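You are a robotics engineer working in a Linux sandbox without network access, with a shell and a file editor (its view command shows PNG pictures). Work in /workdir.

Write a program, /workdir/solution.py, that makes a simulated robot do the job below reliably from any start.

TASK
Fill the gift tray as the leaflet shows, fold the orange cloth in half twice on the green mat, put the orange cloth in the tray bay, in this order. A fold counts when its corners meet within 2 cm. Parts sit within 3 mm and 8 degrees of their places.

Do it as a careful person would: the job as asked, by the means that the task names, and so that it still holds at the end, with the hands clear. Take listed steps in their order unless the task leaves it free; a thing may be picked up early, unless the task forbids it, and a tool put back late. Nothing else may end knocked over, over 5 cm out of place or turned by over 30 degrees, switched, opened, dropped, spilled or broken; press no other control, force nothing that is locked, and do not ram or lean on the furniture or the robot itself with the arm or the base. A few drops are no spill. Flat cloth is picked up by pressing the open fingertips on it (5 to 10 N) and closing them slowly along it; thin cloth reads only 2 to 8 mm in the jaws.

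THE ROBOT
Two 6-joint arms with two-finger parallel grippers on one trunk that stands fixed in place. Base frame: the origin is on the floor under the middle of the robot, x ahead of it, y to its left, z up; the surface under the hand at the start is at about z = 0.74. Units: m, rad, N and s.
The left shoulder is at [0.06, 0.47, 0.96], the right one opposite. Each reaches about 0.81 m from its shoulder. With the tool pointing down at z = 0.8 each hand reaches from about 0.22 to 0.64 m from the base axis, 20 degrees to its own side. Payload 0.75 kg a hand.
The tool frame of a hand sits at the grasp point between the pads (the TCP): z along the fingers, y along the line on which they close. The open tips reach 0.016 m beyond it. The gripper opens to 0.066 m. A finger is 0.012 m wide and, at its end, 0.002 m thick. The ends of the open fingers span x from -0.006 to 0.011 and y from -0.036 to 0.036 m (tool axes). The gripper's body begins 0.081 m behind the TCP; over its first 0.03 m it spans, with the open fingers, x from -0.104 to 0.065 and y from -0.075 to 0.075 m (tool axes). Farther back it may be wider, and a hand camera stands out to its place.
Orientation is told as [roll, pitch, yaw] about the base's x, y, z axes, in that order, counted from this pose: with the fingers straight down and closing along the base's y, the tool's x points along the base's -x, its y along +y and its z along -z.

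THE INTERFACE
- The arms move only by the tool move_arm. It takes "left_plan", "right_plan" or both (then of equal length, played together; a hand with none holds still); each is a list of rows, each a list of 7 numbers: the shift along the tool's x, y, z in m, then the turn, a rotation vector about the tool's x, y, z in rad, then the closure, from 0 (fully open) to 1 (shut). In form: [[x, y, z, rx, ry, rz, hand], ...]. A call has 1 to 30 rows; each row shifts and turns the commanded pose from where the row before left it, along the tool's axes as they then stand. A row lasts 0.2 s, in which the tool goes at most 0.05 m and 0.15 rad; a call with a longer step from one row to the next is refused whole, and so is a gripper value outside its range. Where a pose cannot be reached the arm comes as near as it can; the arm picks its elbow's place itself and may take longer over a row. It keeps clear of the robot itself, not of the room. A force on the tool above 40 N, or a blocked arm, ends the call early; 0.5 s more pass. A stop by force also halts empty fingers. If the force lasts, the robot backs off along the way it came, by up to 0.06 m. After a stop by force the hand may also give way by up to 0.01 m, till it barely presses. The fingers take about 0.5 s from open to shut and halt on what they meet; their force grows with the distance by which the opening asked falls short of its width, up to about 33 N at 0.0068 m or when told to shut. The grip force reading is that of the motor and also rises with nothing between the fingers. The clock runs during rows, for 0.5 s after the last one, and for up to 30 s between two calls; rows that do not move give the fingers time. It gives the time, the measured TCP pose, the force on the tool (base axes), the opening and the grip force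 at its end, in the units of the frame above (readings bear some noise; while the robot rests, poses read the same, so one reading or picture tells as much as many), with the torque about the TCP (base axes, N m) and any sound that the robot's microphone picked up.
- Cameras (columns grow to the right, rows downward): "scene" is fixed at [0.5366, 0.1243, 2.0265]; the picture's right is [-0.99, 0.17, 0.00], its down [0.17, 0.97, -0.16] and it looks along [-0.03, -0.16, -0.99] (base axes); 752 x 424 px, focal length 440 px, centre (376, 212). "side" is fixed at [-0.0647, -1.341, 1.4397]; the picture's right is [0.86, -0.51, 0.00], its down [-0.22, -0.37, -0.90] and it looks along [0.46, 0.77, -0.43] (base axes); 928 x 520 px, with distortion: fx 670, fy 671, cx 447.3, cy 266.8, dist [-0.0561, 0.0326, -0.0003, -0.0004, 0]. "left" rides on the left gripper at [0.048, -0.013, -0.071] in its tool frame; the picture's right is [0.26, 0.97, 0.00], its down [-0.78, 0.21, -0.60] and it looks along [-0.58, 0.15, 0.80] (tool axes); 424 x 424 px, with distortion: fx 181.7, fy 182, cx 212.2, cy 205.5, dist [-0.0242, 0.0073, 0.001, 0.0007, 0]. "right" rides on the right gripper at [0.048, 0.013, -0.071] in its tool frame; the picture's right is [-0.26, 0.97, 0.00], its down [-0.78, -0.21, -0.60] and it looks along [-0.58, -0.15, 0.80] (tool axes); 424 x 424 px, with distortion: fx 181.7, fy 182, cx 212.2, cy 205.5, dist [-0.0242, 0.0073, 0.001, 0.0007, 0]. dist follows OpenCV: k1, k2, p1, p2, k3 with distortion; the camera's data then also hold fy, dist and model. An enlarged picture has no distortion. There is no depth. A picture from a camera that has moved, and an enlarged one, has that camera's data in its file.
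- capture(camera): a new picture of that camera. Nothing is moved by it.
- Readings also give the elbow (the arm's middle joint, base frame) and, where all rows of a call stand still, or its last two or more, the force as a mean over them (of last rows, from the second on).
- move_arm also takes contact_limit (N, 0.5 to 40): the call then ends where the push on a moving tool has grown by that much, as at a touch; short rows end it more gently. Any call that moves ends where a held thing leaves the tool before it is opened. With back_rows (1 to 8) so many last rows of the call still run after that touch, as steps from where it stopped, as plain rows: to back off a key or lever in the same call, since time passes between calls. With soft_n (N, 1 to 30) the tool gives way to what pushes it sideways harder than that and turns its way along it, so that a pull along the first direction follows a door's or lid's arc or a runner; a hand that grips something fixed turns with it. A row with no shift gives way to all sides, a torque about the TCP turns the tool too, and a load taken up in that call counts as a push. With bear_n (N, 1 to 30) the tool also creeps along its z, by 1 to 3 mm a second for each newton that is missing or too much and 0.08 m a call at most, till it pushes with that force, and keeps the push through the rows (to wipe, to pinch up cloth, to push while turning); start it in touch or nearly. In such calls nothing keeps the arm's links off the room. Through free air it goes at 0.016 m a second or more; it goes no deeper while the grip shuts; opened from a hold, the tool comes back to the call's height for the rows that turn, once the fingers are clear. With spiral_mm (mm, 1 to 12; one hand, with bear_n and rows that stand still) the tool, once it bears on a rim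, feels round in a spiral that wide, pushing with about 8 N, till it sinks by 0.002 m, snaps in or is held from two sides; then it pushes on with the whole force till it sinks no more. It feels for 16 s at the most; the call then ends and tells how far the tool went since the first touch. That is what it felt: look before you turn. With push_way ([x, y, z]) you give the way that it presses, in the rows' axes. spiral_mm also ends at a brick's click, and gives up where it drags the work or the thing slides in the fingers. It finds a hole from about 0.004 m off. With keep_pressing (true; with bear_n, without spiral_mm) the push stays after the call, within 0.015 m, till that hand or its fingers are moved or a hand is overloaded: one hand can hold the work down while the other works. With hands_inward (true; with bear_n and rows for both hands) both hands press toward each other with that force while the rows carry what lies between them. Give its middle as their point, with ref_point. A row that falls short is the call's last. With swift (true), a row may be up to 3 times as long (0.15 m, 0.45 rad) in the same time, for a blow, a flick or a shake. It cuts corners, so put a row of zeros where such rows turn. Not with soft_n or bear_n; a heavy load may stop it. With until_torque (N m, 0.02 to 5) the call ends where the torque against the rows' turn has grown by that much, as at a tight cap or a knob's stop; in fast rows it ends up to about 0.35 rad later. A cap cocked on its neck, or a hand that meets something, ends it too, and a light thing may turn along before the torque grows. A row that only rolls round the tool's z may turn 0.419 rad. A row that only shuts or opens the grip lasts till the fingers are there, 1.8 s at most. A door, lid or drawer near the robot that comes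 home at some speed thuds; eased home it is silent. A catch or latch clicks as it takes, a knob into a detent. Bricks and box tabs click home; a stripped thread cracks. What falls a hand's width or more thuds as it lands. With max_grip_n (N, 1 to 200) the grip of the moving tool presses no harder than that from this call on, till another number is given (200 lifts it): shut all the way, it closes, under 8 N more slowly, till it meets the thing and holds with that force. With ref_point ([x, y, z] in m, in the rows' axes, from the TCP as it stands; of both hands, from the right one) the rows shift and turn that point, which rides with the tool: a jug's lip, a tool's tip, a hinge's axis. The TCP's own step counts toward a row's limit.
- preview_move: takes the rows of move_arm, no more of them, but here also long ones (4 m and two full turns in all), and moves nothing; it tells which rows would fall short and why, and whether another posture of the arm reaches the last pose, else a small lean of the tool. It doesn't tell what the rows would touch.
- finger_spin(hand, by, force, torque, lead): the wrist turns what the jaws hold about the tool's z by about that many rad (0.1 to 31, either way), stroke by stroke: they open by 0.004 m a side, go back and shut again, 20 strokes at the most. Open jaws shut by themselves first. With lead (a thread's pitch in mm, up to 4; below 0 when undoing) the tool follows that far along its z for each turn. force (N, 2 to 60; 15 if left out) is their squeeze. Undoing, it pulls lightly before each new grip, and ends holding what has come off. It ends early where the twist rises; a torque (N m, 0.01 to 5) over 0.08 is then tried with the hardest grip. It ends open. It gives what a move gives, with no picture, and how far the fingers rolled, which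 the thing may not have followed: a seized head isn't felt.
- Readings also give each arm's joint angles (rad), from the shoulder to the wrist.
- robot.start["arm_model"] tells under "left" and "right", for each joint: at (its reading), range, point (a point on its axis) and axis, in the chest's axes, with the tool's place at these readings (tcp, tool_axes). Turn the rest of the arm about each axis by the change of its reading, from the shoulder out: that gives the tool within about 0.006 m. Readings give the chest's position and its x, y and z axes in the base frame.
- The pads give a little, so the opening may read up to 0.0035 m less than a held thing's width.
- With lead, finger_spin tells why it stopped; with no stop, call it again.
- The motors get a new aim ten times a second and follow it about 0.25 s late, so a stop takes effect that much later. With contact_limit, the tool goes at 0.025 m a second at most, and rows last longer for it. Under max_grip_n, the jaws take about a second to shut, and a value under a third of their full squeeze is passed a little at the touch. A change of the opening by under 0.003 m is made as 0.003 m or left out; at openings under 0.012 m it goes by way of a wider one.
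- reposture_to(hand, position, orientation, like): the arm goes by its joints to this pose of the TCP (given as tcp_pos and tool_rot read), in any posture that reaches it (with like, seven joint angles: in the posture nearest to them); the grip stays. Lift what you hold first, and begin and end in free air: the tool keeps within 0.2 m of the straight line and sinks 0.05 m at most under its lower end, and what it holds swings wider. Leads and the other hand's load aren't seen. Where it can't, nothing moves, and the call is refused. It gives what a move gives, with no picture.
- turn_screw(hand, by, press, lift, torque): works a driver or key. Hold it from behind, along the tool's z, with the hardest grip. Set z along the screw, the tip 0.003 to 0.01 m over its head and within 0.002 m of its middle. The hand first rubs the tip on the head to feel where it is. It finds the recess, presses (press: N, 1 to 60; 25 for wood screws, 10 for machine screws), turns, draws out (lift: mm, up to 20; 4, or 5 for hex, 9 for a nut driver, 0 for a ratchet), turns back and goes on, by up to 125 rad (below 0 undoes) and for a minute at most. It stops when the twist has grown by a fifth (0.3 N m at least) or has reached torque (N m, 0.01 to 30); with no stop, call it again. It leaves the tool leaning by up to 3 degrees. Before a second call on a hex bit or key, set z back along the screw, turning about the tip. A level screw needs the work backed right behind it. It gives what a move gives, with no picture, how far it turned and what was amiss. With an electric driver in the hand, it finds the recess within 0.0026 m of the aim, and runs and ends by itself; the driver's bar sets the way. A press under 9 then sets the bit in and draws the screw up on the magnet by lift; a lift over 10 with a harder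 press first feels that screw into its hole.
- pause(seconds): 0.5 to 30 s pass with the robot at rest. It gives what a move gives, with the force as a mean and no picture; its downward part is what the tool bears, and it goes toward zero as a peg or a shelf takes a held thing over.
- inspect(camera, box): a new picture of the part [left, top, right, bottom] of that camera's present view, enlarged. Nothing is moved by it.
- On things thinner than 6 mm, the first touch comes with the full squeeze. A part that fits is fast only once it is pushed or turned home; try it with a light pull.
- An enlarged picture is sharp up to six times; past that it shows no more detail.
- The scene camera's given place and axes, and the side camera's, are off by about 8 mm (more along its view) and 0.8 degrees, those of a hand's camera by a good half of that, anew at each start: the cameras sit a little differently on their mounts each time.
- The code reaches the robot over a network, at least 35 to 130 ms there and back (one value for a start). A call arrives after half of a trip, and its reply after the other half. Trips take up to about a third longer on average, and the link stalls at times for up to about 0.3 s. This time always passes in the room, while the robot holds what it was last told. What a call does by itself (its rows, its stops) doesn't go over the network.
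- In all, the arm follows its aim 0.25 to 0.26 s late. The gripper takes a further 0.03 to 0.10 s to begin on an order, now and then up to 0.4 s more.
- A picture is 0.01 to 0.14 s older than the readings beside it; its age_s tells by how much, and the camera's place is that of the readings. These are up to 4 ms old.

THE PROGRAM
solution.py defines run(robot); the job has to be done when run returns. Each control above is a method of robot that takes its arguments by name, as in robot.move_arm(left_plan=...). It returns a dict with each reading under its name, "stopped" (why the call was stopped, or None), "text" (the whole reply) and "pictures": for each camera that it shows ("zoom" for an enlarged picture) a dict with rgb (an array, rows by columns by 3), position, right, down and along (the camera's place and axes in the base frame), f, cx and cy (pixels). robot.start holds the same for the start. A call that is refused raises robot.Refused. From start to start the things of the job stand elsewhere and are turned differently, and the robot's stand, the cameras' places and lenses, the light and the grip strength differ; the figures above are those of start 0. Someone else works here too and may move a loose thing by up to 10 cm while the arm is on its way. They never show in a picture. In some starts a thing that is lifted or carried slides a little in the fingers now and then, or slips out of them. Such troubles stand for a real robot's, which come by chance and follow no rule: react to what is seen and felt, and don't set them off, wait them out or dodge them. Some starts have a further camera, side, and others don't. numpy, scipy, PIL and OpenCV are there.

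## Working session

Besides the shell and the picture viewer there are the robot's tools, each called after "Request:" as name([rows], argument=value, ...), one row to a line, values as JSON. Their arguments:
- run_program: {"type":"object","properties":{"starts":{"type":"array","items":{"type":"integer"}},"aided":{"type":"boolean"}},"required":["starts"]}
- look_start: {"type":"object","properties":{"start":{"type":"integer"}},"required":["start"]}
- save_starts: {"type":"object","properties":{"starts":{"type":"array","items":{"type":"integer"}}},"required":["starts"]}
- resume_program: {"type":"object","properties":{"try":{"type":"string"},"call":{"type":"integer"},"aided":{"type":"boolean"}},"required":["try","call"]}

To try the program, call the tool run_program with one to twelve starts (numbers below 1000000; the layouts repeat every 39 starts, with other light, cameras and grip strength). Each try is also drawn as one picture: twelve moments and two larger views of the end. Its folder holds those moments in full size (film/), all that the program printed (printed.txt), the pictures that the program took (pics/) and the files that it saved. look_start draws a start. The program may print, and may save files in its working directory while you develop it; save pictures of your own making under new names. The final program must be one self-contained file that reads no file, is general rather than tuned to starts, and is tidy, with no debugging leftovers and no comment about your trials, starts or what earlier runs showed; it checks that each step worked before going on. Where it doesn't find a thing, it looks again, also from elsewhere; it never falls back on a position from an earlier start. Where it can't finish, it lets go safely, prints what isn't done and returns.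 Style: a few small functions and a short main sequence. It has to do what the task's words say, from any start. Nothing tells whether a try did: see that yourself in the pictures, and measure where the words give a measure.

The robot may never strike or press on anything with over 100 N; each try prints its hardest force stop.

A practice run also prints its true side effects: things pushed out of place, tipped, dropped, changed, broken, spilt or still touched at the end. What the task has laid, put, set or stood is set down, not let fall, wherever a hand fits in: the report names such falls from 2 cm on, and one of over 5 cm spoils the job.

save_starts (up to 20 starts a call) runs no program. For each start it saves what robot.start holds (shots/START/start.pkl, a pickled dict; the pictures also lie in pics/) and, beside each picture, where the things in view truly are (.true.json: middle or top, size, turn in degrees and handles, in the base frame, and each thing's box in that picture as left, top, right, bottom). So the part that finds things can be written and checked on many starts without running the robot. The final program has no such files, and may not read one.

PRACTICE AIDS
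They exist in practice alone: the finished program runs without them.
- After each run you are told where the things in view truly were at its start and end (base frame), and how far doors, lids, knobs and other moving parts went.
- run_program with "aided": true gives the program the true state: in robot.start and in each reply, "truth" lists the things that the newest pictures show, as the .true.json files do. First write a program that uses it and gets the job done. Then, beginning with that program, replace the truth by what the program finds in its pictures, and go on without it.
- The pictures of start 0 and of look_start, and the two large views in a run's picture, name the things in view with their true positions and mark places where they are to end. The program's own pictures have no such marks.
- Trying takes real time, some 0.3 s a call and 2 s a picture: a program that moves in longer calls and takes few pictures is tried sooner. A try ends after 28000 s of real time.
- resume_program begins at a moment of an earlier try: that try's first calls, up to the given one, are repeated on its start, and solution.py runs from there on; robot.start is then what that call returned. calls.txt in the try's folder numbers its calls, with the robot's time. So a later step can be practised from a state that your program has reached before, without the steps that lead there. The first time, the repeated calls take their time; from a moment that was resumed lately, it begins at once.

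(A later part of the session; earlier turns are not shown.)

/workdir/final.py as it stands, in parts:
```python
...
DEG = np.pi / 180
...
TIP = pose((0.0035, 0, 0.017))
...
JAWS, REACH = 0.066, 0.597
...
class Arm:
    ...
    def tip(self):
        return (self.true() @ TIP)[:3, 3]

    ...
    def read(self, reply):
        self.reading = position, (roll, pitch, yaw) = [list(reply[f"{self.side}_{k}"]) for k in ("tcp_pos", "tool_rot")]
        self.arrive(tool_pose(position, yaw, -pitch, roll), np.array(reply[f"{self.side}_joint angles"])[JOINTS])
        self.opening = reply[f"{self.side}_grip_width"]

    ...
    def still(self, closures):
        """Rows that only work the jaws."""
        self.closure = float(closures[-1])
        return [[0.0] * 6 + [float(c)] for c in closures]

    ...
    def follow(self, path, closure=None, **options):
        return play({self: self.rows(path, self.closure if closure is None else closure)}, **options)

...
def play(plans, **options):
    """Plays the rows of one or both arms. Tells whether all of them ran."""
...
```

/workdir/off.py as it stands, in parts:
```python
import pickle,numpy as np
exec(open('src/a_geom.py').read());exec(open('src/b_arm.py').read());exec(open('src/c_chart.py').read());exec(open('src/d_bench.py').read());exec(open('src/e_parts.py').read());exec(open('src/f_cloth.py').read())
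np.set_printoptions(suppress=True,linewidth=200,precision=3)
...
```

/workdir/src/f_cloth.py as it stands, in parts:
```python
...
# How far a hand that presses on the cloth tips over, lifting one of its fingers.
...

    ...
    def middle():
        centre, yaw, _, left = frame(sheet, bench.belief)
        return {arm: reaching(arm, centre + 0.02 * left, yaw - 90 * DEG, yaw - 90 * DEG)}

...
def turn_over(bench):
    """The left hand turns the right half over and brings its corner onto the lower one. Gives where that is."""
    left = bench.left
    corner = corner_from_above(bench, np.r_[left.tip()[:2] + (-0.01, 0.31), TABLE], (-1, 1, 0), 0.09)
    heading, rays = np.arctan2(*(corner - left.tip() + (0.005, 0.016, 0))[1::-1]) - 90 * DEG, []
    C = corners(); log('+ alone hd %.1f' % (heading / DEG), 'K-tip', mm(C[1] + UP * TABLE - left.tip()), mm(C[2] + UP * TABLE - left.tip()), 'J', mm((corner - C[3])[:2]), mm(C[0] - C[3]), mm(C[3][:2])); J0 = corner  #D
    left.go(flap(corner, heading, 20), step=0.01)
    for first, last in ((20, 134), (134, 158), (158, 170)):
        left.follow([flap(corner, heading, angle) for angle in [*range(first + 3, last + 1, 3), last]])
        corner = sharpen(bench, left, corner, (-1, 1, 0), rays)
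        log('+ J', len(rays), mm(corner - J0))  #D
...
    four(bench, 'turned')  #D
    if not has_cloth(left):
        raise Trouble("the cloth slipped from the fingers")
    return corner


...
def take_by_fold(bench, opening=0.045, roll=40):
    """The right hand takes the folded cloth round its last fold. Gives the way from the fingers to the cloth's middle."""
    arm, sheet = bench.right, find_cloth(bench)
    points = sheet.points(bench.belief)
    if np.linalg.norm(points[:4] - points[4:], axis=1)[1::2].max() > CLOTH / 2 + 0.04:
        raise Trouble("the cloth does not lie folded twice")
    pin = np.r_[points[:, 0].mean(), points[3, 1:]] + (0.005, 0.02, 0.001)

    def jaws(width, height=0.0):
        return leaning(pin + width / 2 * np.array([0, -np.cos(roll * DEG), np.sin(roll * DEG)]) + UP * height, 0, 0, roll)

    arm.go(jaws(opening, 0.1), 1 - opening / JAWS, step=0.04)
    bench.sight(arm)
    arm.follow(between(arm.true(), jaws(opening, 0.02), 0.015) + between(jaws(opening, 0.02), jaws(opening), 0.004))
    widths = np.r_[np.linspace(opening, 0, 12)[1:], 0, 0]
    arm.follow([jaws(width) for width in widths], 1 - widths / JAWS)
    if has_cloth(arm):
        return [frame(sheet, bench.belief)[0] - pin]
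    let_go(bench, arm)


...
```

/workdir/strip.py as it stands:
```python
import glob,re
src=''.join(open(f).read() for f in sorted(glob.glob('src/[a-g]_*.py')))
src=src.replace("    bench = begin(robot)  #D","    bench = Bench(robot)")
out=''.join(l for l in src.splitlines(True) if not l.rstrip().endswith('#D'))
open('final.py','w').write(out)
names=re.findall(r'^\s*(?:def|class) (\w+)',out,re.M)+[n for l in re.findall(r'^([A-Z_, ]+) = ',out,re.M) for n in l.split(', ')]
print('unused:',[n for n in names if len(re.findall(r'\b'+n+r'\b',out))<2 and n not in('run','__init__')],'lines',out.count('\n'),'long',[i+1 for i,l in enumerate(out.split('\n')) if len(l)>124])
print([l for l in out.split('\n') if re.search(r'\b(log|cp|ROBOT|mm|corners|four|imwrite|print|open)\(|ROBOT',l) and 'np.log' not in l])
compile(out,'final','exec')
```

```bash
cd /workdir; cp old/final_170.py solution.py; ls runs/171*/pics/*.png; python3 - <<'E'
from PIL import Image, ImageDraw
import glob
fs=sorted(glob.glob('runs/171*/pics/*right.png'))[-6:]
W=Image.new('RGB',(3*560,2*560))
for i,f in enumerate(fs):
    im=Image.open(f).convert('RGB').crop((60,60,340,340)).resize((560,560),Image.BICUBIC); ImageDraw.Draw(im).text((3,3),f[14:]); W.paste(im,(560*(i%3),560*(i//3)))
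W.save('m1.png')
E
```

```text
runs/171_start324/pics/301_right.png
runs/171_start324/pics/303_right.png
runs/171_start324/pics/306_right.png
runs/171_start324/pics/308_right.png
runs/171_start324/pics/311_right.png
runs/171_start324/pics/313_right.png
```

View /workdir/m1.png

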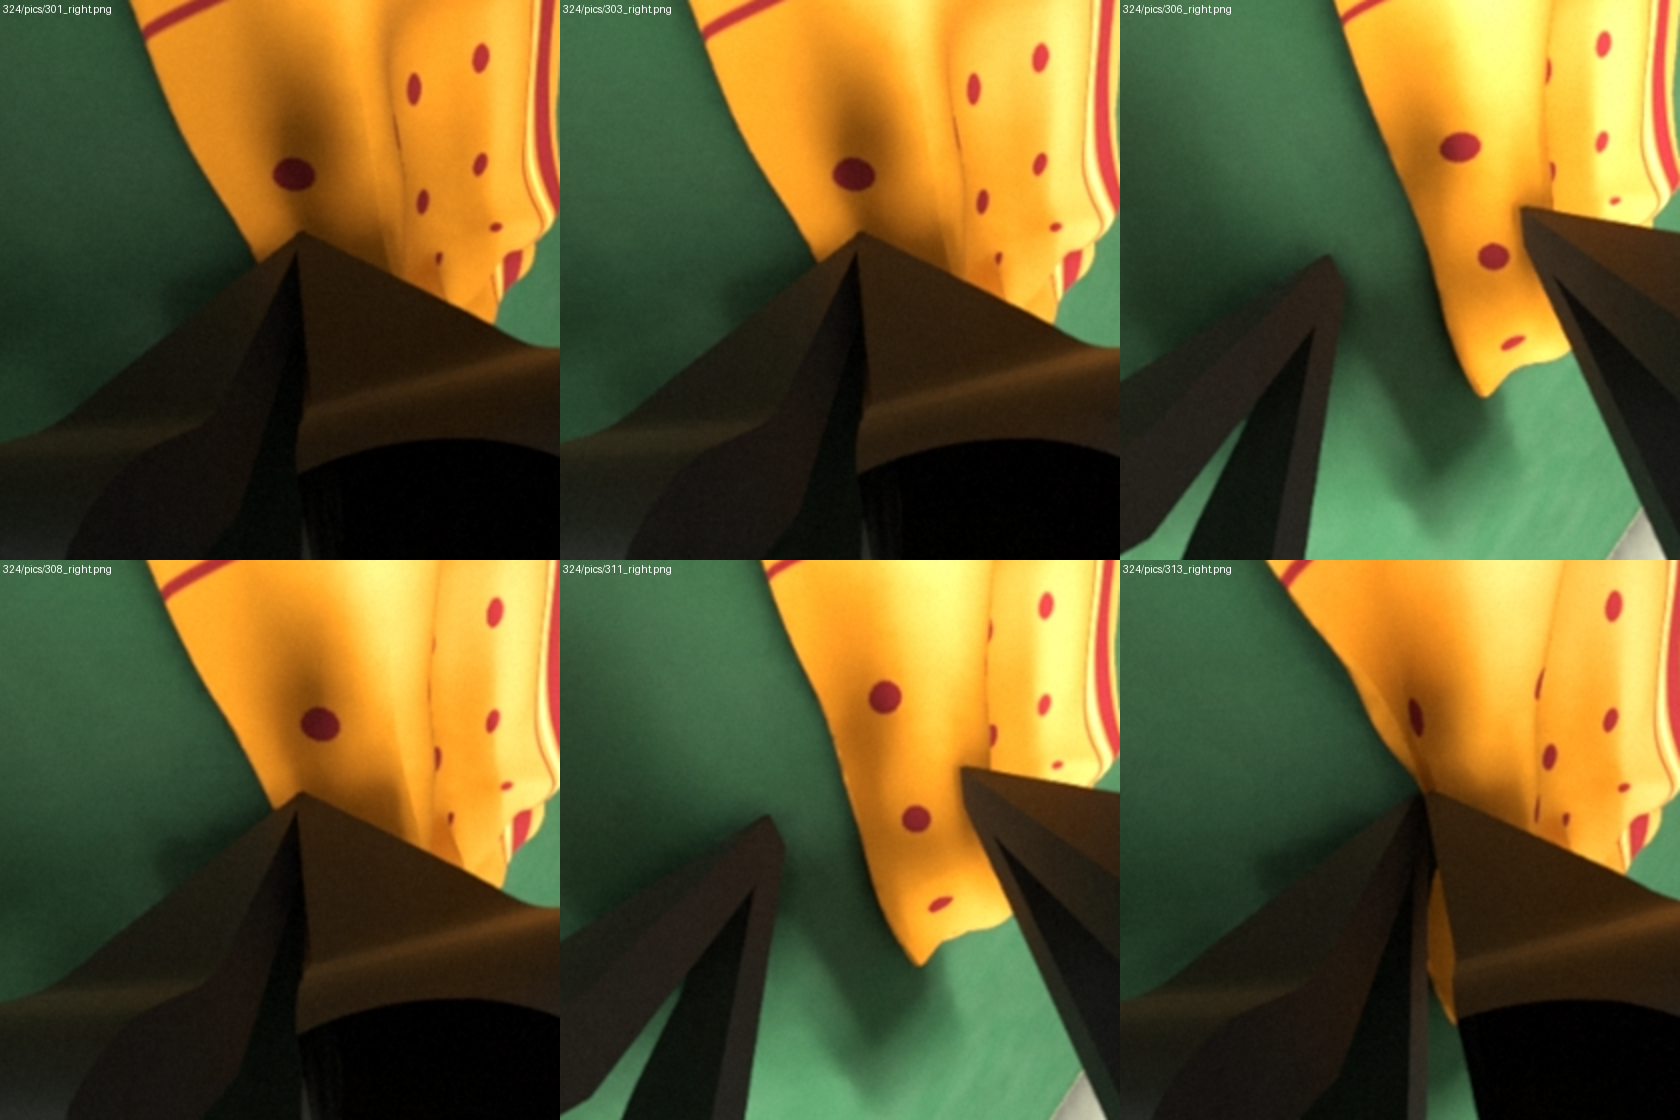

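```bash
cd /workdir; python3 - <<'E'
p='src/f_cloth.py'; s=open(p).read()
old='''    widths = np.r_[np.linspace(opening, 0, 12)[1:], 0, 0]
    arm.follow([jaws(width) for width in widths], 1 - widths / JAWS)
'''
new='''    play({arm: arm.still([arm.closure] * 3)}, bear_n=3)
    touch = np.clip((arm.tip() - (jaws(opening) @ TIP)[:3, 3])[2], -0.015, 0.003)
    widths = np.r_[np.linspace(opening, 0, 12)[1:], 0, 0]
    arm.follow([jaws(width, touch) for width in widths], 1 - widths / JAWS)
'''
assert old in s
s=s.replace(old,new).replace('"left": 0.55 * DEG','"left": 0.45 * DEG').replace('(0.015, 0.018, -0.007)','(0.017, 0.019, -0.007)')
old='''"""The right hand takes the folded cloth round its last fold. Gives the way from the fingers to the cloth's middle."""'''
assert old in s
s=s.replace(old,'''"""The right hand touches down beside the last fold, slides a finger under it and shuts. Gives the way from the
    fingers to the cloth's middle."""''')
open(p,'w').write(s)
E
python3 strip.py | tail -1; cp final.py solution.py; python3 -m py_compile solution.py; diff old/final_170.py solution.py; cp solution.py old/final_172.py
```

```text
['        print("Not done:", trouble)']
1175c1175
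< WRIST_GIVE = {"left": 0.55 * DEG, "right": 0.0}
---
> WRIST_GIVE = {"left": 0.45 * DEG, "right": 0.0}
1369c1369
<     left.go(shifted(flap(corner, heading, 180), (0.015, 0.018, -0.007)), step=0.005)
---
>     left.go(shifted(flap(corner, heading, 180), (0.017, 0.019, -0.007)), step=0.005)
1418c1418,1419
<     """The right hand takes the folded cloth round its last fold. Gives the way from the fingers to the cloth's middle."""
---
>     """The right hand touches down beside the last fold, slides a finger under it and shuts. Gives the way from the
>     fingers to the cloth's middle."""
1430a1432,1433
>     play({arm: arm.still([arm.closure] * 3)}, bear_n=3)
>     touch = np.clip((arm.tip() - (jaws(opening) @ TIP)[:3, 3])[2], -0.015, 0.003)
1432c1435
<     arm.follow([jaws(width) for width in widths], 1 - widths / JAWS)
---
>     arm.follow([jaws(width, touch) for width in widths], 1 - widths / JAWS)
```

Request:
run_program(starts=[1182,1260,1344,1425,1506,1591,1672,1715,1797,1911,2009,2101])

```text
start 1182: the program ran to its end; ended at 416 s after 258 calls; force stops 1, the hardest at 40 N; side effects: none; picture: runs/172_start1182/film.png
truly, at the start (base frame, m): incense stand middle [0.384, -0.133, 0.757], turned 12.0 degrees; blue powder jar middle [0.564, -0.191, 0.765], turned 104.0 degrees; brass bell middle [0.626, -0.204, 0.779], turned -90.0 degrees; green powder jar middle [0.473, -0.18, 0.765], turned -114.0 degrees; brass candlestick middle [0.331, -0.193, 0.763], turned 169.0 degrees; white candle middle [0.447, -0.124, 0.765], turned -30.0 degrees; stubby incense stick middle [0.274, -0.158, 0.758], turned -166.0 degrees; orange cloth middle [0.423, 0.176, 0.742], its own corners [[0.263, 0.35, 0.74], [0.243, 0.021, 0.74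], [0.583, 0.0, 0.74], [0.602, 0.331, 0.74]], 100% lying open; green mat top [0.547, -0.08, 0.74], turned -90.0 degrees; tray bay top [0.365, -0.385, 0.745], turned -90.0 degrees; red-lined gift tray middle [0.396, -0.385, 0.752], turned -90.0 degrees
truly, at the end (base frame, m): incense stand middle [0.512, -0.291, 0.769], turned 10.0 degrees; blue powder jar middle [0.512, -0.332, 0.777], turned 30.0 degrees; brass bell middle [0.512, -0.382, 0.791], turned -179.0 degrees; green powder jar middle [0.513, -0.431, 0.777], turned -115.0 degrees; brass candlestick middle [0.513, -0.477, 0.775], turned 168.0 degrees; white candle middle [0.513, -0.476, 0.807], turned -30.0 degrees; stubby incense stick middle [0.513, -0.291, 0.792], turned -170.0 degrees; orange cloth middle [0.371, -0.368, 0.75], its own corners [[0.316, -0.273, 0.746], [0.315, -0.288, 0.748], [0.314, -0.28, 0.754], [0.31, -0.277, 0.745]], 24% lying open; green mat top [0.547, -0.08, 0.74], turned -90.0 degrees; tray bay top [0.365, -0.385, 0.745], turned -90.0 degrees; gold parcel middle [0.337, -0.775, 0.757], turned -85.0 degrees; wick packet middle [0.447, -0.775, 0.755], turned -93.0 degrees; floor fan vanes middle [0.447, 0.785, 0.99], turned to 0.0 degrees (shut 0.0, open 180.0); red-lined gift tray middle [0.396, -0.385, 0.752], turned -90.0 degrees; teal box lid flap middle [0.412, -0.883, 0.741], turned to 0.0 degrees (shut 90.0, open 0.0); teal box left lid wing middle [0.276, -0.996, 0.741], turned to 0.0 degrees (shut 90.0, open 0.0)
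truly, parts that move: floor fan vanes turns from 0 (shut) to 180 (open) degrees: 0 at the start, 0 to 0 on the way, 0 at the end; teal box lid flap turns from 90 (shut) to 0 (open) degrees: 0 at the start, 0 to 0 on the way, 0 at the end; teal box left lid wing turns from 90 (shut) to 0 (open) degrees: 0 at the start, 0 to 0 on the way, 0 at the end

start 1260: the program ran to its end; ended at 404 s after 248 calls; force stops 2, the hardest at 40 N; side effects: none; picture: runs/172_start1260/film.png
truly, at the start (base frame, m): incense stand middle [0.384, -0.133, 0.757], turned 12.0 degrees; blue powder jar middle [0.564, -0.191, 0.765], turned 104.0 degrees; brass bell middle [0.626, -0.204, 0.779], turned -90.0 degrees; green powder jar middle [0.473, -0.18, 0.765], turned -114.0 degrees; brass candlestick middle [0.331, -0.193, 0.763], turned 169.0 degrees; white candle middle [0.447, -0.124, 0.765], turned -30.0 degrees; stubby incense stick middle [0.274, -0.158, 0.758], turned -166.0 degrees; orange cloth middle [0.423, 0.176, 0.742], its own corners [[0.263, 0.35, 0.74], [0.243, 0.021, 0.74], [0.583, 0.0, 0.74], [0.602, 0.33, 0.74]], 100% lying open; green mat top [0.547, -0.08, 0.74], turned -90.0 degrees; tray bay top [0.365, -0.385, 0.745], turned -90.0 degrees; red-lined gift tray middle [0.396, -0.385, 0.752], turned -90.0 degrees
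truly, at the end (base frame, m): incense stand middle [0.512, -0.29, 0.769], turned 11.0 degrees; blue powder jar middle [0.512, -0.333, 0.777], turned 30.0 degrees; brass bell middle [0.512, -0.383, 0.791], turned -176.0 degrees; green powder jar middle [0.512, -0.431, 0.777], turned -115.0 degrees; brass candlestick middle [0.512, -0.478, 0.775], turned 169.0 degrees; white candle middle [0.512, -0.477, 0.807], turned -30.0 degrees; stubby incense stick middle [0.512, -0.29, 0.792], turned -169.0 degrees; orange cloth middle [0.368, -0.367, 0.75], its own corners [[0.303, -0.277, 0.745], [0.314, -0.285, 0.747], [0.303, -0.281, 0.746], [0.305, -0.282, 0.745]], 23% lying open; green mat top [0.547, -0.08, 0.74], turned -90.0 degrees; tray bay top [0.365, -0.385, 0.745], turned -90.0 degrees; gold parcel middle [0.337, -0.775, 0.757], turned -85.0 degrees; wick packet middle [0.447, -0.775, 0.755], turned -93.0 degrees; floor fan vanes middle [0.447, 0.784, 0.99], turned to 0.0 degrees (shut 0.0, open 180.0); red-lined gift tray middle [0.396, -0.385, 0.752], turned -90.0 degrees; teal box lid flap middle [0.412, -0.883, 0.741], turned to 0.0 degrees (shut 90.0, open 0.0); teal box left lid wing middle [0.275, -0.996, 0.741], turned to 0.0 degrees (shut 90.0, open 0.0)
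truly, parts that move: floor fan vanes turns from 0 (shut) to 180 (open) degrees: 0 at the start, 0 to 0 on the way, 0 at the end; teal box lid flap turns from 90 (shut) to 0 (open) degrees: 0 at the start, 0 to 0 on the way, 0 at the end; teal box left lid wing turns from 90 (shut) to 0 (open) degrees: 0 at the start, 0 to 0 on the way, 0 at the end

start 1344: the program ran to its end; ended at 186 s after 116 calls; force stops 0; side effects: none; picture: runs/172_start1344/film.png
truly, at the start (base frame, m): incense stand middle [0.471, -0.095, 0.757], turned 76.0 degrees; blue powder jar middle [0.525, -0.133, 0.765], turned -95.0 degrees; brass bell middle [0.646, -0.222, 0.779], turned 169.0 degrees; green powder jar middle [0.572, -0.208, 0.765], turned -113.0 degrees; brass candlestick middle [0.391, -0.149, 0.763], turned -123.0 degrees; white candle middle [0.471, -0.194, 0.765], turned 178.0 degrees; stubby incense stick middle [0.52, -0.211, 0.758], turned 60.0 degrees; orange cloth middle [0.438, 0.14, 0.742], its own corners [[0.284, 0.32, 0.74], [0.253, -0.008, 0.74], [0.591, -0.042, 0.74], [0.623, 0.288, 0.74]], 100% lying open; green mat top [0.547, -0.08, 0.74], turned -90.0 degrees; tray bay top [0.365, -0.385, 0.745], turned -90.0 degrees; red-lined gift tray middle [0.396, -0.385, 0.752], turned -90.0 degrees; leaflet middle [0.799, -0.254, 0.873], turned -90.0 degrees
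truly, at the end (base frame, m): incense stand middle [0.513, -0.291, 0.769], turned 77.0 degrees; blue powder jar middle [0.525, -0.133, 0.765], turned -95.0 degrees; brass bell middle [0.646, -0.222, 0.779], turned 169.0 degrees; green powder jar middle [0.572, -0.208, 0.765], turned -113.0 degrees; brass candlestick middle [0.391, -0.149, 0.763], turned -123.0 degrees; white candle middle [0.471, -0.194, 0.765], turned 178.0 degrees; stubby incense stick middle [0.52, -0.211, 0.758], turned 60.0 degrees; orange cloth middle [0.438, 0.14, 0.742], its own corners [[0.284, 0.32, 0.74], [0.253, -0.008, 0.74], [0.591, -0.042, 0.74], [0.623, 0.288, 0.74]], 100% lying open; green mat top [0.547, -0.08, 0.74], turned -90.0 degrees; tray bay top [0.365, -0.385, 0.745], turned -90.0 degrees; gold parcel middle [0.337, -0.775, 0.757], turned -85.0 degrees; wick packet middle [0.447, -0.775, 0.755], turned -93.0 degrees; floor fan vanes middle [0.447, 0.784, 0.99], turned to 0.0 degrees (shut 0.0, open 180.0); red-lined gift tray middle [0.396, -0.385, 0.752], turned -90.0 degrees; teal box lid flap middle [0.412, -0.883, 0.741], turned to 0.0 degrees (shut 90.0, open 0.0)
truly, parts that move: floor fan vanes turns from 0 (shut) to 180 (open) degrees: 0 at the start, 0 to 0 on the way, 0 at the end; teal box lid flap turns from 90 (shut) to 0 (open) degrees: 0 at the start, 0 to 0 on the way, 0 at the end
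Not done: the blue jar is not in its place

start 1425: the program ran to its end; ended at 428 s after 274 calls; force stops 2, the hardest at 40 N; side effects: none; picture: runs/172_start1425/film.png
truly, at the start (base frame, m): incense stand middle [0.586, -0.159, 0.757], turned -109.0 degrees; blue powder jar middle [0.254, -0.215, 0.765], turned -44.0 degrees; brass bell middle [0.452, -0.237, 0.779], turned -36.0 degrees; green powder jar middle [0.527, -0.233, 0.765], turned 28.0 degrees; brass candlestick middle [0.275, -0.154, 0.763], turned 95.0 degrees; white candle middle [0.37, -0.26, 0.765], turned -4.0 degrees; stubby incense stick middle [0.513, -0.284, 0.758], turned -85.0 degrees; orange cloth middle [0.483, 0.07, 0.742], its own corners [[0.296, 0.215, 0.74], [0.332, -0.112, 0.74], [0.67, -0.077, 0.74], [0.634, 0.252, 0.74]], 100% lying open; green mat top [0.547, -0.13, 0.74], turned -90.0 degrees; tray bay top [0.365, -0.435, 0.745], turned -90.0 degrees; red-lined gift tray middle [0.396, -0.435, 0.752], turned -90.0 degrees; leaflet middle [0.755, -0.335, 0.873], turned -84.0 degrees
truly, at the end (base frame, m): incense stand middle [0.513, -0.341, 0.769], turned -78.0 degrees; blue powder jar middle [0.513, -0.383, 0.777], turned -121.0 degrees; brass bell middle [0.512, -0.432, 0.791], turned -35.0 degrees; green powder jar middle [0.514, -0.481, 0.777], turned 58.0 degrees; brass candlestick middle [0.513, -0.527, 0.775], turned 99.0 degrees; white candle middle [0.514, -0.527, 0.807], turned -4.0 degrees; stubby incense stick middle [0.514, -0.341, 0.792], turned -84.0 degrees; orange cloth middle [0.368, -0.416, 0.75], its own corners [[0.309, -0.329, 0.745], [0.305, -0.328, 0.746], [0.287, -0.338, 0.745], [0.324, -0.327,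 0.745]], 22% lying open; green mat top [0.547, -0.13, 0.74], turned -90.0 degrees; tray bay top [0.366, -0.436, 0.745], turned -90.0 degrees; gold parcel middle [0.337, -0.825, 0.757], turned -85.0 degrees; floor fan vanes middle [0.447, 0.735, 0.99], turned to 0.0 degrees (shut 0.0, open 180.0); red-lined gift tray middle [0.397, -0.435, 0.752], turned -90.0 degrees; wick packet middle [0.447, -0.825, 0.755], turned -93.0 degrees; teal box lid flap middle [0.412, -0.933, 0.741], turned to 0.0 degrees (shut 90.0, open 0.0)
truly, parts that move: floor fan vanes turns from 0 (shut) to 180 (open) degrees: 0 at the start, 0 to 0 on the way, 0 at the end; teal box lid flap turns from 90 (shut) to 0 (open) degrees: 0 at the start, 0 to 0 on the way, 0 at the end

start 1506: the program ran to its end; ended at 384 s after 238 calls; force stops 0; side effects: none; picture: runs/172_start1506/film.png
truly, at the start (base frame, m): incense stand middle [0.247, -0.116, 0.757], turned -4.0 degrees; blue powder jar middle [0.318, -0.195, 0.765], turned 11.0 degrees; brass bell middle [0.518, -0.194, 0.779], turned 4.0 degrees; green powder jar middle [0.509, -0.11, 0.765], turned -1.0 degrees; brass candlestick middle [0.62, -0.145, 0.763], turned 23.0 degrees; white candle middle [0.461, -0.112, 0.765], turned 128.0 degrees; stubby incense stick middle [0.374, -0.144, 0.758], turned 16.0 degrees; orange cloth middle [0.406, 0.128, 0.742], its own corners [[0.207, 0.255, 0.74], [0.272, -0.067, 0.74], [0.605, -0.001, 0.74], [0.54, 0.323, 0.74]], 100% lying open; green mat top [0.547, -0.08, 0.74], turned -90.0 degrees; tray bay top [0.365, -0.385, 0.745], turned -90.0 degrees; red-lined gift tray middle [0.396, -0.385, 0.752], turned -90.0 degrees; leaflet middle [0.767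, -0.183, 0.873], turned -90.0 degrees
truly, at the end (base frame, m): incense stand middle [0.513, -0.291, 0.769], turned -95.0 degrees; blue powder jar middle [0.512, -0.332, 0.777], turned 10.0 degrees; brass bell middle [0.513, -0.382, 0.791], turned 5.0 degrees; green powder jar middle [0.513, -0.43, 0.777], turned 84.0 degrees; brass candlestick middle [0.514, -0.476, 0.775], turned 98.0 degrees; white candle middle [0.514, -0.476, 0.807], turned 128.0 degrees; stubby incense stick middle [0.513, -0.292, 0.792], turned 16.0 degrees; orange cloth middle [0.37, -0.369, 0.749], its own corners [[0.319, -0.277, 0.745], [0.313, -0.274, 0.746], [0.307, -0.277, 0.746], [0.32, -0.287, 0.745]], 21% lying open; green mat top [0.547, -0.08, 0.74], turned -90.0 degrees; tray bay top [0.365, -0.385, 0.745], turned -90.0 degrees; gold parcel middle [0.337, -0.775, 0.757], turned -85.0 degrees; wick packet middle [0.447, -0.775, 0.755], turned -93.0 degrees; floor fan vanes middle [0.447, 0.785, 0.99], turned to 0.0 degrees (shut 0.0, open 180.0); red-lined gift tray middle [0.396, -0.385, 0.752], turned -90.0 degrees; teal box lid flap middle [0.412, -0.883, 0.741], turned to 0.0 degrees (shut 90.0, open 0.0)
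truly, parts that move: floor fan vanes turns from 0 (shut) to 180 (open) degrees: 0 at the start, 0 to 0 on the way, 0 at the end; teal box lid flap turns from 90 (shut) to 0 (open) degrees: 0 at the start, 0 to 0 on the way, 0 at the end

start 1591: the program ran to its end; ended at 377 s after 235 calls; force stops 0; side effects: none; picture: runs/172_start1591/film.png
truly, at the start (base frame, m): incense stand middle [0.424, -0.108, 0.757], turned 138.0 degrees; blue powder jar middle [0.42, -0.219, 0.765], turned -175.0 degrees; brass bell middle [0.569, -0.222, 0.779], turned -83.0 degrees; green powder jar middle [0.353, -0.194, 0.765], turned 37.0 degrees; brass candlestick middle [0.275, -0.193, 0.763], turned -78.0 degrees; white candle middle [0.331, -0.099, 0.765], turned 86.0 degrees; stubby incense stick middle [0.487, -0.191, 0.758], turned 103.0 degrees; orange cloth middle [0.408, 0.159, 0.742], its own corners [[0.206, 0.282, 0.74], [0.278, -0.039, 0.74], [0.61, 0.034, 0.74], [0.538, 0.356, 0.74]], 100% lying open; green mat top [0.547, -0.08, 0.74], turned -90.0 degrees; tray bay top [0.365, -0.385, 0.745], turned -90.0 degrees; red-lined gift tray middle [0.396, -0.385, 0.752], turned -90.0 degrees; leaflet middle [0.761, -0.245, 0.873], turned -79.0 degrees; wick packet middle [0.447, -0.775, 0.755], turned -93.0 degrees; gold parcel middle [0.337, -0.775, 0.757], turned -85.0 degrees
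truly, at the end (base frame, m): incense stand middle [0.513, -0.291, 0.769], turned 138.0 degrees; blue powder jar middle [0.512, -0.332, 0.777], turned -175.0 degrees; brass bell middle [0.512, -0.383, 0.791], turned -83.0 degrees; green powder jar middle [0.513, -0.431, 0.777], turned 36.0 degrees; brass candlestick middle [0.512, -0.476, 0.775], turned -78.0 degrees; white candle middle [0.513, -0.476, 0.807], turned 86.0 degrees; stubby incense stick middle [0.512, -0.291, 0.792], turned 102.0 degrees; orange cloth middle [0.367, -0.382, 0.751], its own corners [[0.307, -0.29, 0.745], [0.32, -0.286, 0.746], [0.32, -0.28, 0.747], [0.319, -0.297, 0.745]], 22% lying open; green mat top [0.547, -0.08, 0.74], turned -90.0 degrees; tray bay top [0.365, -0.385, 0.745], turned -90.0 degrees; gold parcel middle [0.337, -0.775, 0.757], turned -85.0 degrees; wick packet middle [0.447, -0.775, 0.755], turned -93.0 degrees; floor fan vanes middle [0.447, 0.784, 0.99], turned to 0.0 degrees (shut 0.0, open 180.0); red-lined gift tray middle [0.396, -0.385, 0.752], turned -90.0 degrees; teal box lid flap middle [0.412, -0.883, 0.741], turned to 0.0 degrees (shut 90.0, open 0.0)
truly, parts that move: floor fan vanes turns from 0 (shut) to 180 (open) degrees: 0 at the start, 0 to 0 on the way, 0 at the end; teal box lid flap turns from 90 (shut) to 0 (open) degrees: 0 at the start, 0 to 0 on the way, 0 at the end

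start 1672: the program ran to its end; ended at 406 s after 266 calls; force stops 1, the hardest at 40 N; side effects: none; picture: runs/172_start1672/film.png
truly, at the start (base frame, m): incense stand middle [0.471, -0.134, 0.757], turned 20.0 degrees; blue powder jar middle [0.343, -0.131, 0.765], turned -40.0 degrees; brass bell middle [0.609, -0.19, 0.779], turned -133.0 degrees; green powder jar middle [0.267, -0.167, 0.765], turned -94.0 degrees; brass candlestick middle [0.416, -0.165, 0.763], turned -80.0 degrees; white candle middle [0.497, -0.219, 0.765], turned 105.0 degrees; stubby incense stick middle [0.342, -0.198, 0.758], turned -126.0 degrees; orange cloth middle [0.406, 0.141, 0.742], its own corners [[0.237, 0.306, 0.74], [0.235, -0.023, 0.74], [0.575, -0.026, 0.74], [0.577, 0.304, 0.74]], 100% lying open; green mat top [0.547, -0.08, 0.74], turned -90.0 degrees; tray bay top [0.365, -0.385, 0.745], turned -90.0 degrees; red-lined gift tray middle [0.396, -0.385, 0.752], turned -90.0 degrees; leaflet middle [0.771, -0.346, 0.873], turned -91.0 degrees
truly, at the end (base frame, m): incense stand middle [0.511, -0.291, 0.769], turned 36.0 degrees; blue powder jar middle [0.513, -0.332, 0.777], turned -40.0 degrees; brass bell middle [0.512, -0.382, 0.791], turned 137.0 degrees; green powder jar middle [0.512, -0.431, 0.777], turned -94.0 degrees; brass candlestick middle [0.513, -0.476, 0.775], turned -79.0 degrees; white candle middle [0.514, -0.476, 0.807], turned 103.0 degrees; stubby incense stick middle [0.511, -0.29, 0.792], turned -125.0 degrees; orange cloth middle [0.37, -0.37, 0.749], its own corners [[0.299, -0.288, 0.745], [0.306, -0.287, 0.746], [0.295, -0.287, 0.746], [0.316, -0.285, 0.745]], 23% lying open; green mat top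 [0.547, -0.08, 0.74], turned -90.0 degrees; tray bay top [0.365, -0.385, 0.745], turned -90.0 degrees; gold parcel middle [0.337, -0.775, 0.757], turned -85.0 degrees; wick packet middle [0.447, -0.775, 0.755], turned -93.0 degrees; floor fan vanes middle [0.447, 0.784, 0.99], turned to 0.0 degrees (shut 0.0, open 180.0); red-lined gift tray middle [0.396, -0.385, 0.752], turned -90.0 degrees; teal box lid flap middle [0.412, -0.883, 0.741], turned to 0.0 degrees (shut 90.0, open 0.0)
truly, parts that move: floor fan vanes turns from 0 (shut) to 180 (open) degrees: 0 at the start, 0 to 0 on the way, 0 at the end; teal box lid flap turns from 90 (shut) to 0 (open) degrees: 0 at the start, 0 to 0 on the way, 0 at the end

start 1715: the program ran to its end; ended at 400 s after 252 calls; force stops 0; side effects: none; picture: runs/172_start1715/film.png
truly, at the start (base frame, m): incense stand middle [0.407, -0.208, 0.757], turned 118.0 degrees; blue powder jar middle [0.455, -0.102, 0.765], turned 173.0 degrees; brass bell middle [0.598, -0.295, 0.779], turned -93.0 degrees; green powder jar middle [0.591, -0.139, 0.765], turned -22.0 degrees; brass candlestick middle [0.378, -0.113, 0.763], turned 104.0 degrees; white candle middle [0.474, -0.181, 0.765], turned -21.0 degrees; stubby incense stick middle [0.339, -0.207, 0.758], turned 32.0 degrees; orange cloth middle [0.429, 0.117, 0.742], its own corners [[0.278, 0.299, 0.74], [0.242, -0.029, 0.74], [0.58, -0.067, 0.74], [0.616, 0.262, 0.74]], 100% lying open; green mat top [0.547, -0.08, 0.74], turned -90.0 degrees; tray bay top [0.365, -0.385, 0.745], turned -90.0 degrees; red-lined gift tray middle [0.396, -0.385, 0.752], turned -90.0 degrees
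truly, at the end (base frame, m): incense stand middle [0.513, -0.291, 0.769], turned 117.0 degrees; blue powder jar middle [0.513, -0.331, 0.777], turned 172.0 degrees; brass bell middle [0.511, -0.382, 0.791], turned -93.0 degrees; green powder jar middle [0.512, -0.43, 0.777], turned 23.0 degrees; brass candlestick middle [0.511, -0.476, 0.775], turned 114.0 degrees; white candle middle [0.511, -0.476, 0.807], turned -21.0 degrees; stubby incense stick middle [0.513, -0.292, 0.792], turned 32.0 degrees; orange cloth middle [0.366, -0.375, 0.75], its own corners [[0.304, -0.286, 0.745], [0.305, -0.285, 0.746], [0.299, -0.286, 0.745], [0.31, -0.294, 0.745]], 22% lying open; green mat top [0.547, -0.08, 0.74], turned -90.0 degrees; tray bay top [0.365, -0.385, 0.745], turned -90.0 degrees; gold parcel middle [0.337, -0.775, 0.757], turned -85.0 degrees; wick packet middle [0.447, -0.775, 0.755], turned -93.0 degrees; floor fan vanes middle [0.447, 0.785, 0.99], turned to 0.0 degrees (shut 0.0, open 180.0); red-lined gift tray middle [0.396, -0.385, 0.752], turned -90.0 degrees; teal box lid flap middle [0.412, -0.883, 0.741], turned to 0.0 degrees (shut 90.0, open 0.0)
truly, parts that move: floor fan vanes turns from 0 (shut) to 180 (open) degrees: 0 at the start, 0 to 0 on the way, 0 at the end; teal box lid flap turns from 90 (shut) to 0 (open) degrees: 0 at the start, 0 to 0 on the way, 0 at the end

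start 1797: the program ran to its end; ended at 377 s after 242 calls; force stops 1, the hardest at 40 N; side effects: none; picture: runs/172_start1797/film.png
truly, at the start (base frame, m): incense stand middle [0.62, -0.163, 0.757], turned -153.0 degrees; blue powder jar middle [0.48, -0.106, 0.765], turned 157.0 degrees; brass bell middle [0.618, -0.253, 0.779], turned -177.0 degrees; green powder jar middle [0.402, -0.19, 0.765], turned -41.0 degrees; brass candlestick middle [0.265, -0.113, 0.763], turned -52.0 degrees; white candle middle [0.465, -0.172, 0.765], turned 46.0 degrees; stubby incense stick middle [0.464, -0.232, 0.758], turned 93.0 degrees; orange cloth middle [0.448, 0.125, 0.742], its own corners [[0.253, 0.258, 0.74], [0.308, -0.067, 0.74], [0.644, -0.01, 0.74], [0.588, 0.316, 0.74]], 100% lying open; green mat top [0.547, -0.08, 0.74], turned -90.0 degrees; tray bay top [0.365, -0.385, 0.745], turned -90.0 degrees; red-lined gift tray middle [0.396, -0.385, 0.752], turned -90.0 degrees
truly, at the end (base frame, m): incense stand middle [0.513, -0.29, 0.769], turned 121.0 degrees; blue powder jar middle [0.512, -0.332, 0.777], turned 157.0 degrees; brass bell middle [0.512, -0.383, 0.791], turned 122.0 degrees; green powder jar middle [0.512, -0.432, 0.777], turned -27.0 degrees; brass candlestick middle [0.512, -0.477, 0.775], turned -56.0 degrees; white candle middle [0.512, -0.476, 0.807], turned 54.0 degrees; stubby incense stick middle [0.513, -0.29, 0.792], turned 93.0 degrees; orange cloth middle [0.374, -0.372, 0.75], its own corners [[0.305, -0.279, 0.746], [0.326, -0.298, 0.746], [0.3, -0.305, 0.746], [0.305, -0.276, 0.745]], 24% lying open; green mat top [0.547, -0.08, 0.74], turned -90.0 degrees; tray bay top [0.365, -0.385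, 0.745], turned -90.0 degrees; gold parcel middle [0.337, -0.775, 0.757], turned -85.0 degrees; wick packet middle [0.447, -0.775, 0.755], turned -93.0 degrees; floor fan vanes middle [0.447, 0.785, 0.99], turned to 0.0 degrees (shut 0.0, open 180.0); red-lined gift tray middle [0.396, -0.385, 0.752], turned -90.0 degrees; teal box lid flap middle [0.412, -0.883, 0.741], turned to 0.0 degrees (shut 90.0, open 0.0)
truly, parts that move: floor fan vanes turns from 0 (shut) to 180 (open) degrees: 0 at the start, 0 to 0 on the way, 0 at the end; teal box lid flap turns from 90 (shut) to 0 (open) degrees: 0 at the start, 0 to 0 on the way, 0 at the end

start 1911: the program ran to its end; ended at 430 s after 266 calls; force stops 4, the hardest at 40 N; side effects: none; picture: runs/172_start1911/film.png
truly, at the start (base frame, m): incense stand middle [0.468, -0.21, 0.757], turned -124.0 degrees; blue powder jar middle [0.315, -0.227, 0.765], turned -81.0 degrees; brass bell middle [0.558, -0.192, 0.779], turned -79.0 degrees; green powder jar middle [0.501, -0.125, 0.765], turned -156.0 degrees; brass candlestick middle [0.375, -0.098, 0.763], turned -52.0 degrees; white candle middle [0.251, -0.197, 0.765], turned 13.0 degrees; stubby incense stick middle [0.426, -0.217, 0.758], turned 46.0 degrees; orange cloth middle [0.4, 0.147, 0.742], its own corners [[0.238, 0.32, 0.74], [0.222, -0.01, 0.74], [0.561, -0.027, 0.74], [0.578, 0.303, 0.74]], 100% lying open; green mat top [0.547, -0.08, 0.74], turned -90.0 degrees; tray bay top [0.365, -0.385, 0.745], turned -90.0 degrees; red-lined gift tray middle [0.396, -0.385, 0.752], turned -90.0 degrees; leaflet middle [0.763, -0.252, 0.873], turned -88.0 degrees
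truly, at the end (base frame, m): incense stand middle [0.513, -0.291, 0.769], turned 176.0 degrees; blue powder jar middle [0.512, -0.332, 0.777], turned -81.0 degrees; brass bell middle [0.511, -0.383, 0.791], turned -78.0 degrees; green powder jar middle [0.513, -0.431, 0.777], turned -156.0 degrees; brass candlestick middle [0.512, -0.477, 0.775], turned -52.0 degrees; white candle middle [0.512, -0.477, 0.807], turned 102.0 degrees; stubby incense stick middle [0.514, -0.291, 0.792], turned 47.0 degrees; orange cloth middle [0.372, -0.38, 0.75], its own corners [[0.312, -0.295, 0.746], [0.304, -0.303, 0.746], [0.304, -0.29, 0.746], [0.321, -0.288, 0.745]], 22% lying open; green mat top [0.547, -0.08, 0.74], turned -90.0 degrees; tray bay top [0.365, -0.385, 0.745], turned -90.0 degrees; gold parcel middle [0.337, -0.775, 0.757], turned -85.0 degrees; wick packet middle [0.447, -0.775, 0.755], turned -93.0 degrees; floor fan vanes middle [0.447, 0.785, 0.99], turned to 0.0 degrees (shut 0.0, open 180.0); red-lined gift tray middle [0.396, -0.385, 0.752], turned -90.0 degrees; teal box lid flap middle [0.412, -0.883, 0.741], turned to 0.0 degrees (shut 90.0, open 0.0)
truly, parts that move: floor fan vanes turns from 0 (shut) to 180 (open) degrees: 0 at the start, 0 to 0 on the way, 0 at the end; teal box lid flap turns from 90 (shut) to 0 (open) degrees: 0 at the start, 0 to 0 on the way, 0 at the end

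start 2009: the program ran to its end; ended at 398 s after 249 calls; force stops 0; side effects: none; picture: runs/172_start2009/film.png
truly, at the start (base frame, m): incense stand middle [0.441, -0.216, 0.757], turned 123.0 degrees; blue powder jar middle [0.556, -0.293, 0.765], turned 106.0 degrees; brass bell middle [0.447, -0.288, 0.779], turned -110.0 degrees; green powder jar middle [0.585, -0.22, 0.765], turned -39.0 degrees; brass candlestick middle [0.362, -0.216, 0.763], turned 79.0 degrees; white candle middle [0.36, -0.303, 0.765], turned -97.0 degrees; stubby incense stick middle [0.3, -0.198, 0.758], turned -62.0 degrees; orange cloth middle [0.436, 0.045, 0.742], its own corners [[0.227, 0.156, 0.74], [0.318, -0.161, 0.74], [0.645, -0.068, 0.74], [0.554, 0.25, 0.74]], 100% lying open; green mat top [0.547, -0.18, 0.74], turned -90.0 degrees; tray bay top [0.365, -0.485, 0.745], turned -90.0 degrees; red-lined gift tray middle [0.396, -0.485, 0.752], turned -90.0 degrees
truly, at the end (base frame, m): incense stand middle [0.513, -0.391, 0.769], turned 124.0 degrees; blue powder jar middle [0.511, -0.432, 0.777], turned 106.0 degrees; brass bell middle [0.512, -0.482, 0.791], turned -110.0 degrees; green powder jar middle [0.512, -0.53, 0.777], turned -24.0 degrees; brass candlestick middle [0.513, -0.577, 0.775], turned 78.0 degrees; white candle middle [0.513, -0.577, 0.807], turned -95.0 degrees; stubby incense stick middle [0.514, -0.39, 0.792], turned -61.0 degrees; orange cloth middle [0.368, -0.473, 0.748], its own corners [[0.305, -0.384, 0.746], [0.311, -0.39, 0.746], [0.295, -0.384, 0.746], [0.313, -0.387, 0.745]], 22% lying open; green mat top [0.547, -0.18, 0.74], turned -90.0 degrees; tray bay top [0.365, -0.486, 0.745], turned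 -90.0 degrees; floor fan vanes middle [0.447, 0.685, 0.99], turned to 0.0 degrees (shut 0.0, open 180.0); red-lined gift tray middle [0.396, -0.486, 0.752], turned -90.0 degrees; gold parcel middle [0.337, -0.875, 0.757], turned -85.0 degrees; wick packet middle [0.447, -0.875, 0.755], turned -93.0 degrees
truly, parts that move: floor fan vanes turns from 0 (shut) to 180 (open) degrees: 0 at the start, 0 to 0 on the way, 0 at the end; teal box lid flap turns from 90 (shut) to 0 (open) degrees: 0 at the start, 0 to 0 on the way, 0 at the end

start 2101: the program ran to its end; ended at 387 s after 244 calls; force stops 1, the hardest at 40 N; side effects: none; picture: runs/172_start2101/film.png
truly, at the start (base frame, m): incense stand middle [0.471, -0.134, 0.757], turned 20.0 degrees; blue powder jar middle [0.343, -0.13, 0.765], turned -40.0 degrees; brass bell middle [0.609, -0.19, 0.779], turned -133.0 degrees; green powder jar middle [0.267, -0.167, 0.765], turned -94.0 degrees; brass candlestick middle [0.416, -0.165, 0.763], turned -80.0 degrees; white candle middle [0.498, -0.219, 0.765], turned 105.0 degrees; stubby incense stick middle [0.342, -0.198, 0.758], turned -126.0 degrees; orange cloth middle [0.406, 0.141, 0.742], its own corners [[0.237, 0.306, 0.74], [0.235, -0.023, 0.74], [0.575, -0.026, 0.74], [0.577, 0.305, 0.74]], 100% lying open; green mat top [0.547, -0.08, 0.74], turned -90.0 degrees; tray bay top [0.365, -0.385, 0.745], turned -90.0 degrees; red-lined gift tray middle [0.396, -0.385, 0.752], turned -90.0 degrees
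truly, at the end (base frame, m): incense stand middle [0.511, -0.291, 0.769], turned 36.0 degrees; blue powder jar middle [0.512, -0.331, 0.777], turned -40.0 degrees; brass bell middle [0.511, -0.383, 0.791], turned 138.0 degrees; green powder jar middle [0.512, -0.431, 0.777], turned -94.0 degrees; brass candlestick middle [0.513, -0.477, 0.775], turned -79.0 degrees; white candle middle [0.513, -0.478, 0.807], turned 104.0 degrees; stubby incense stick middle [0.512, -0.291, 0.792], turned -125.0 degrees; orange cloth middle [0.366, -0.372, 0.749], its own corners [[0.296, -0.29, 0.746], [0.299, -0.293, 0.75], [0.3, -0.292, 0.75], [0.304, -0.289, 0.745]], 22% lying open; green mat top [0.547, -0.08, 0.74], turned -90.0 degrees; tray bay top [0.365, -0.386, 0.745], turned -90.0 degrees; gold parcel middle [0.337, -0.775, 0.757], turned -85.0 degrees; wick packet middle [0.447, -0.775, 0.755], turned -93.0 degrees; floor fan vanes middle [0.447, 0.785, 0.99], turned to 0.0 degrees (shut 0.0, open 180.0); red-lined gift tray middle [0.396, -0.386, 0.752], turned -90.0 degrees; teal box lid flap middle [0.412, -0.883, 0.741], turned to 0.0 degrees (shut 90.0, open 0.0)
truly, parts that move: floor fan vanes turns from 0 (shut) to 180 (open) degrees: 0 at the start, 0 to 0 on the way, 0 at the end; teal box lid flap turns from 90 (shut) to 0 (open) degrees: 0 at the start, 0 to 0 on the way, 0 at the end
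```

```bash
cd /workdir; for d in runs/172_start*; do echo -n "$(basename $d): $(cat $d/printed.txt) "; ls $d/pics/*.png | tail -32 | xargs -n1 basename | sed -E 's/[0-9]+_(.).*/\1/' | tr -d '\n'; echo; done
```

```text
172_start1182:  rrrrrrrrrrrrrrzllzlrlllllzlllzrz
172_start1260:  rrrrrrrrrrrrzllzlrlllllzlllzrzrz
172_start1344: Not done: the blue jar is not in its place zrrrrszrrrrrszrrrrrszrrrrszrrrsz
172_start1425:  rrrrrrrrrrzllzlrlllllzlllzrzrzrz
172_start1506:  rrrrrrrrrrrrrrzllzlrlllllzlllzrz
172_start1591:  rrrrrrrrrrrrrrzllzlrlllllzlllzrz
172_start1672:  rrrrrrrrrrrrrrzllzlrlllllzlllzrz
172_start1715:  rrrrrrrrrrrrrrzllzlrlllllzlllzrz
172_start1797:  rrrrrrrrrrrrzllzlrlllllzlllzrzrz
172_start1911:  rrrrrrrrzllzlrlllllzlllzrzrzrzrz
172_start2009:  rrrrrrrrrrrrrrzllzlrlllllzlllzrz
172_start2101:  rrrrrrrrrrrrzllzlrlllllzlllzrzrz
```

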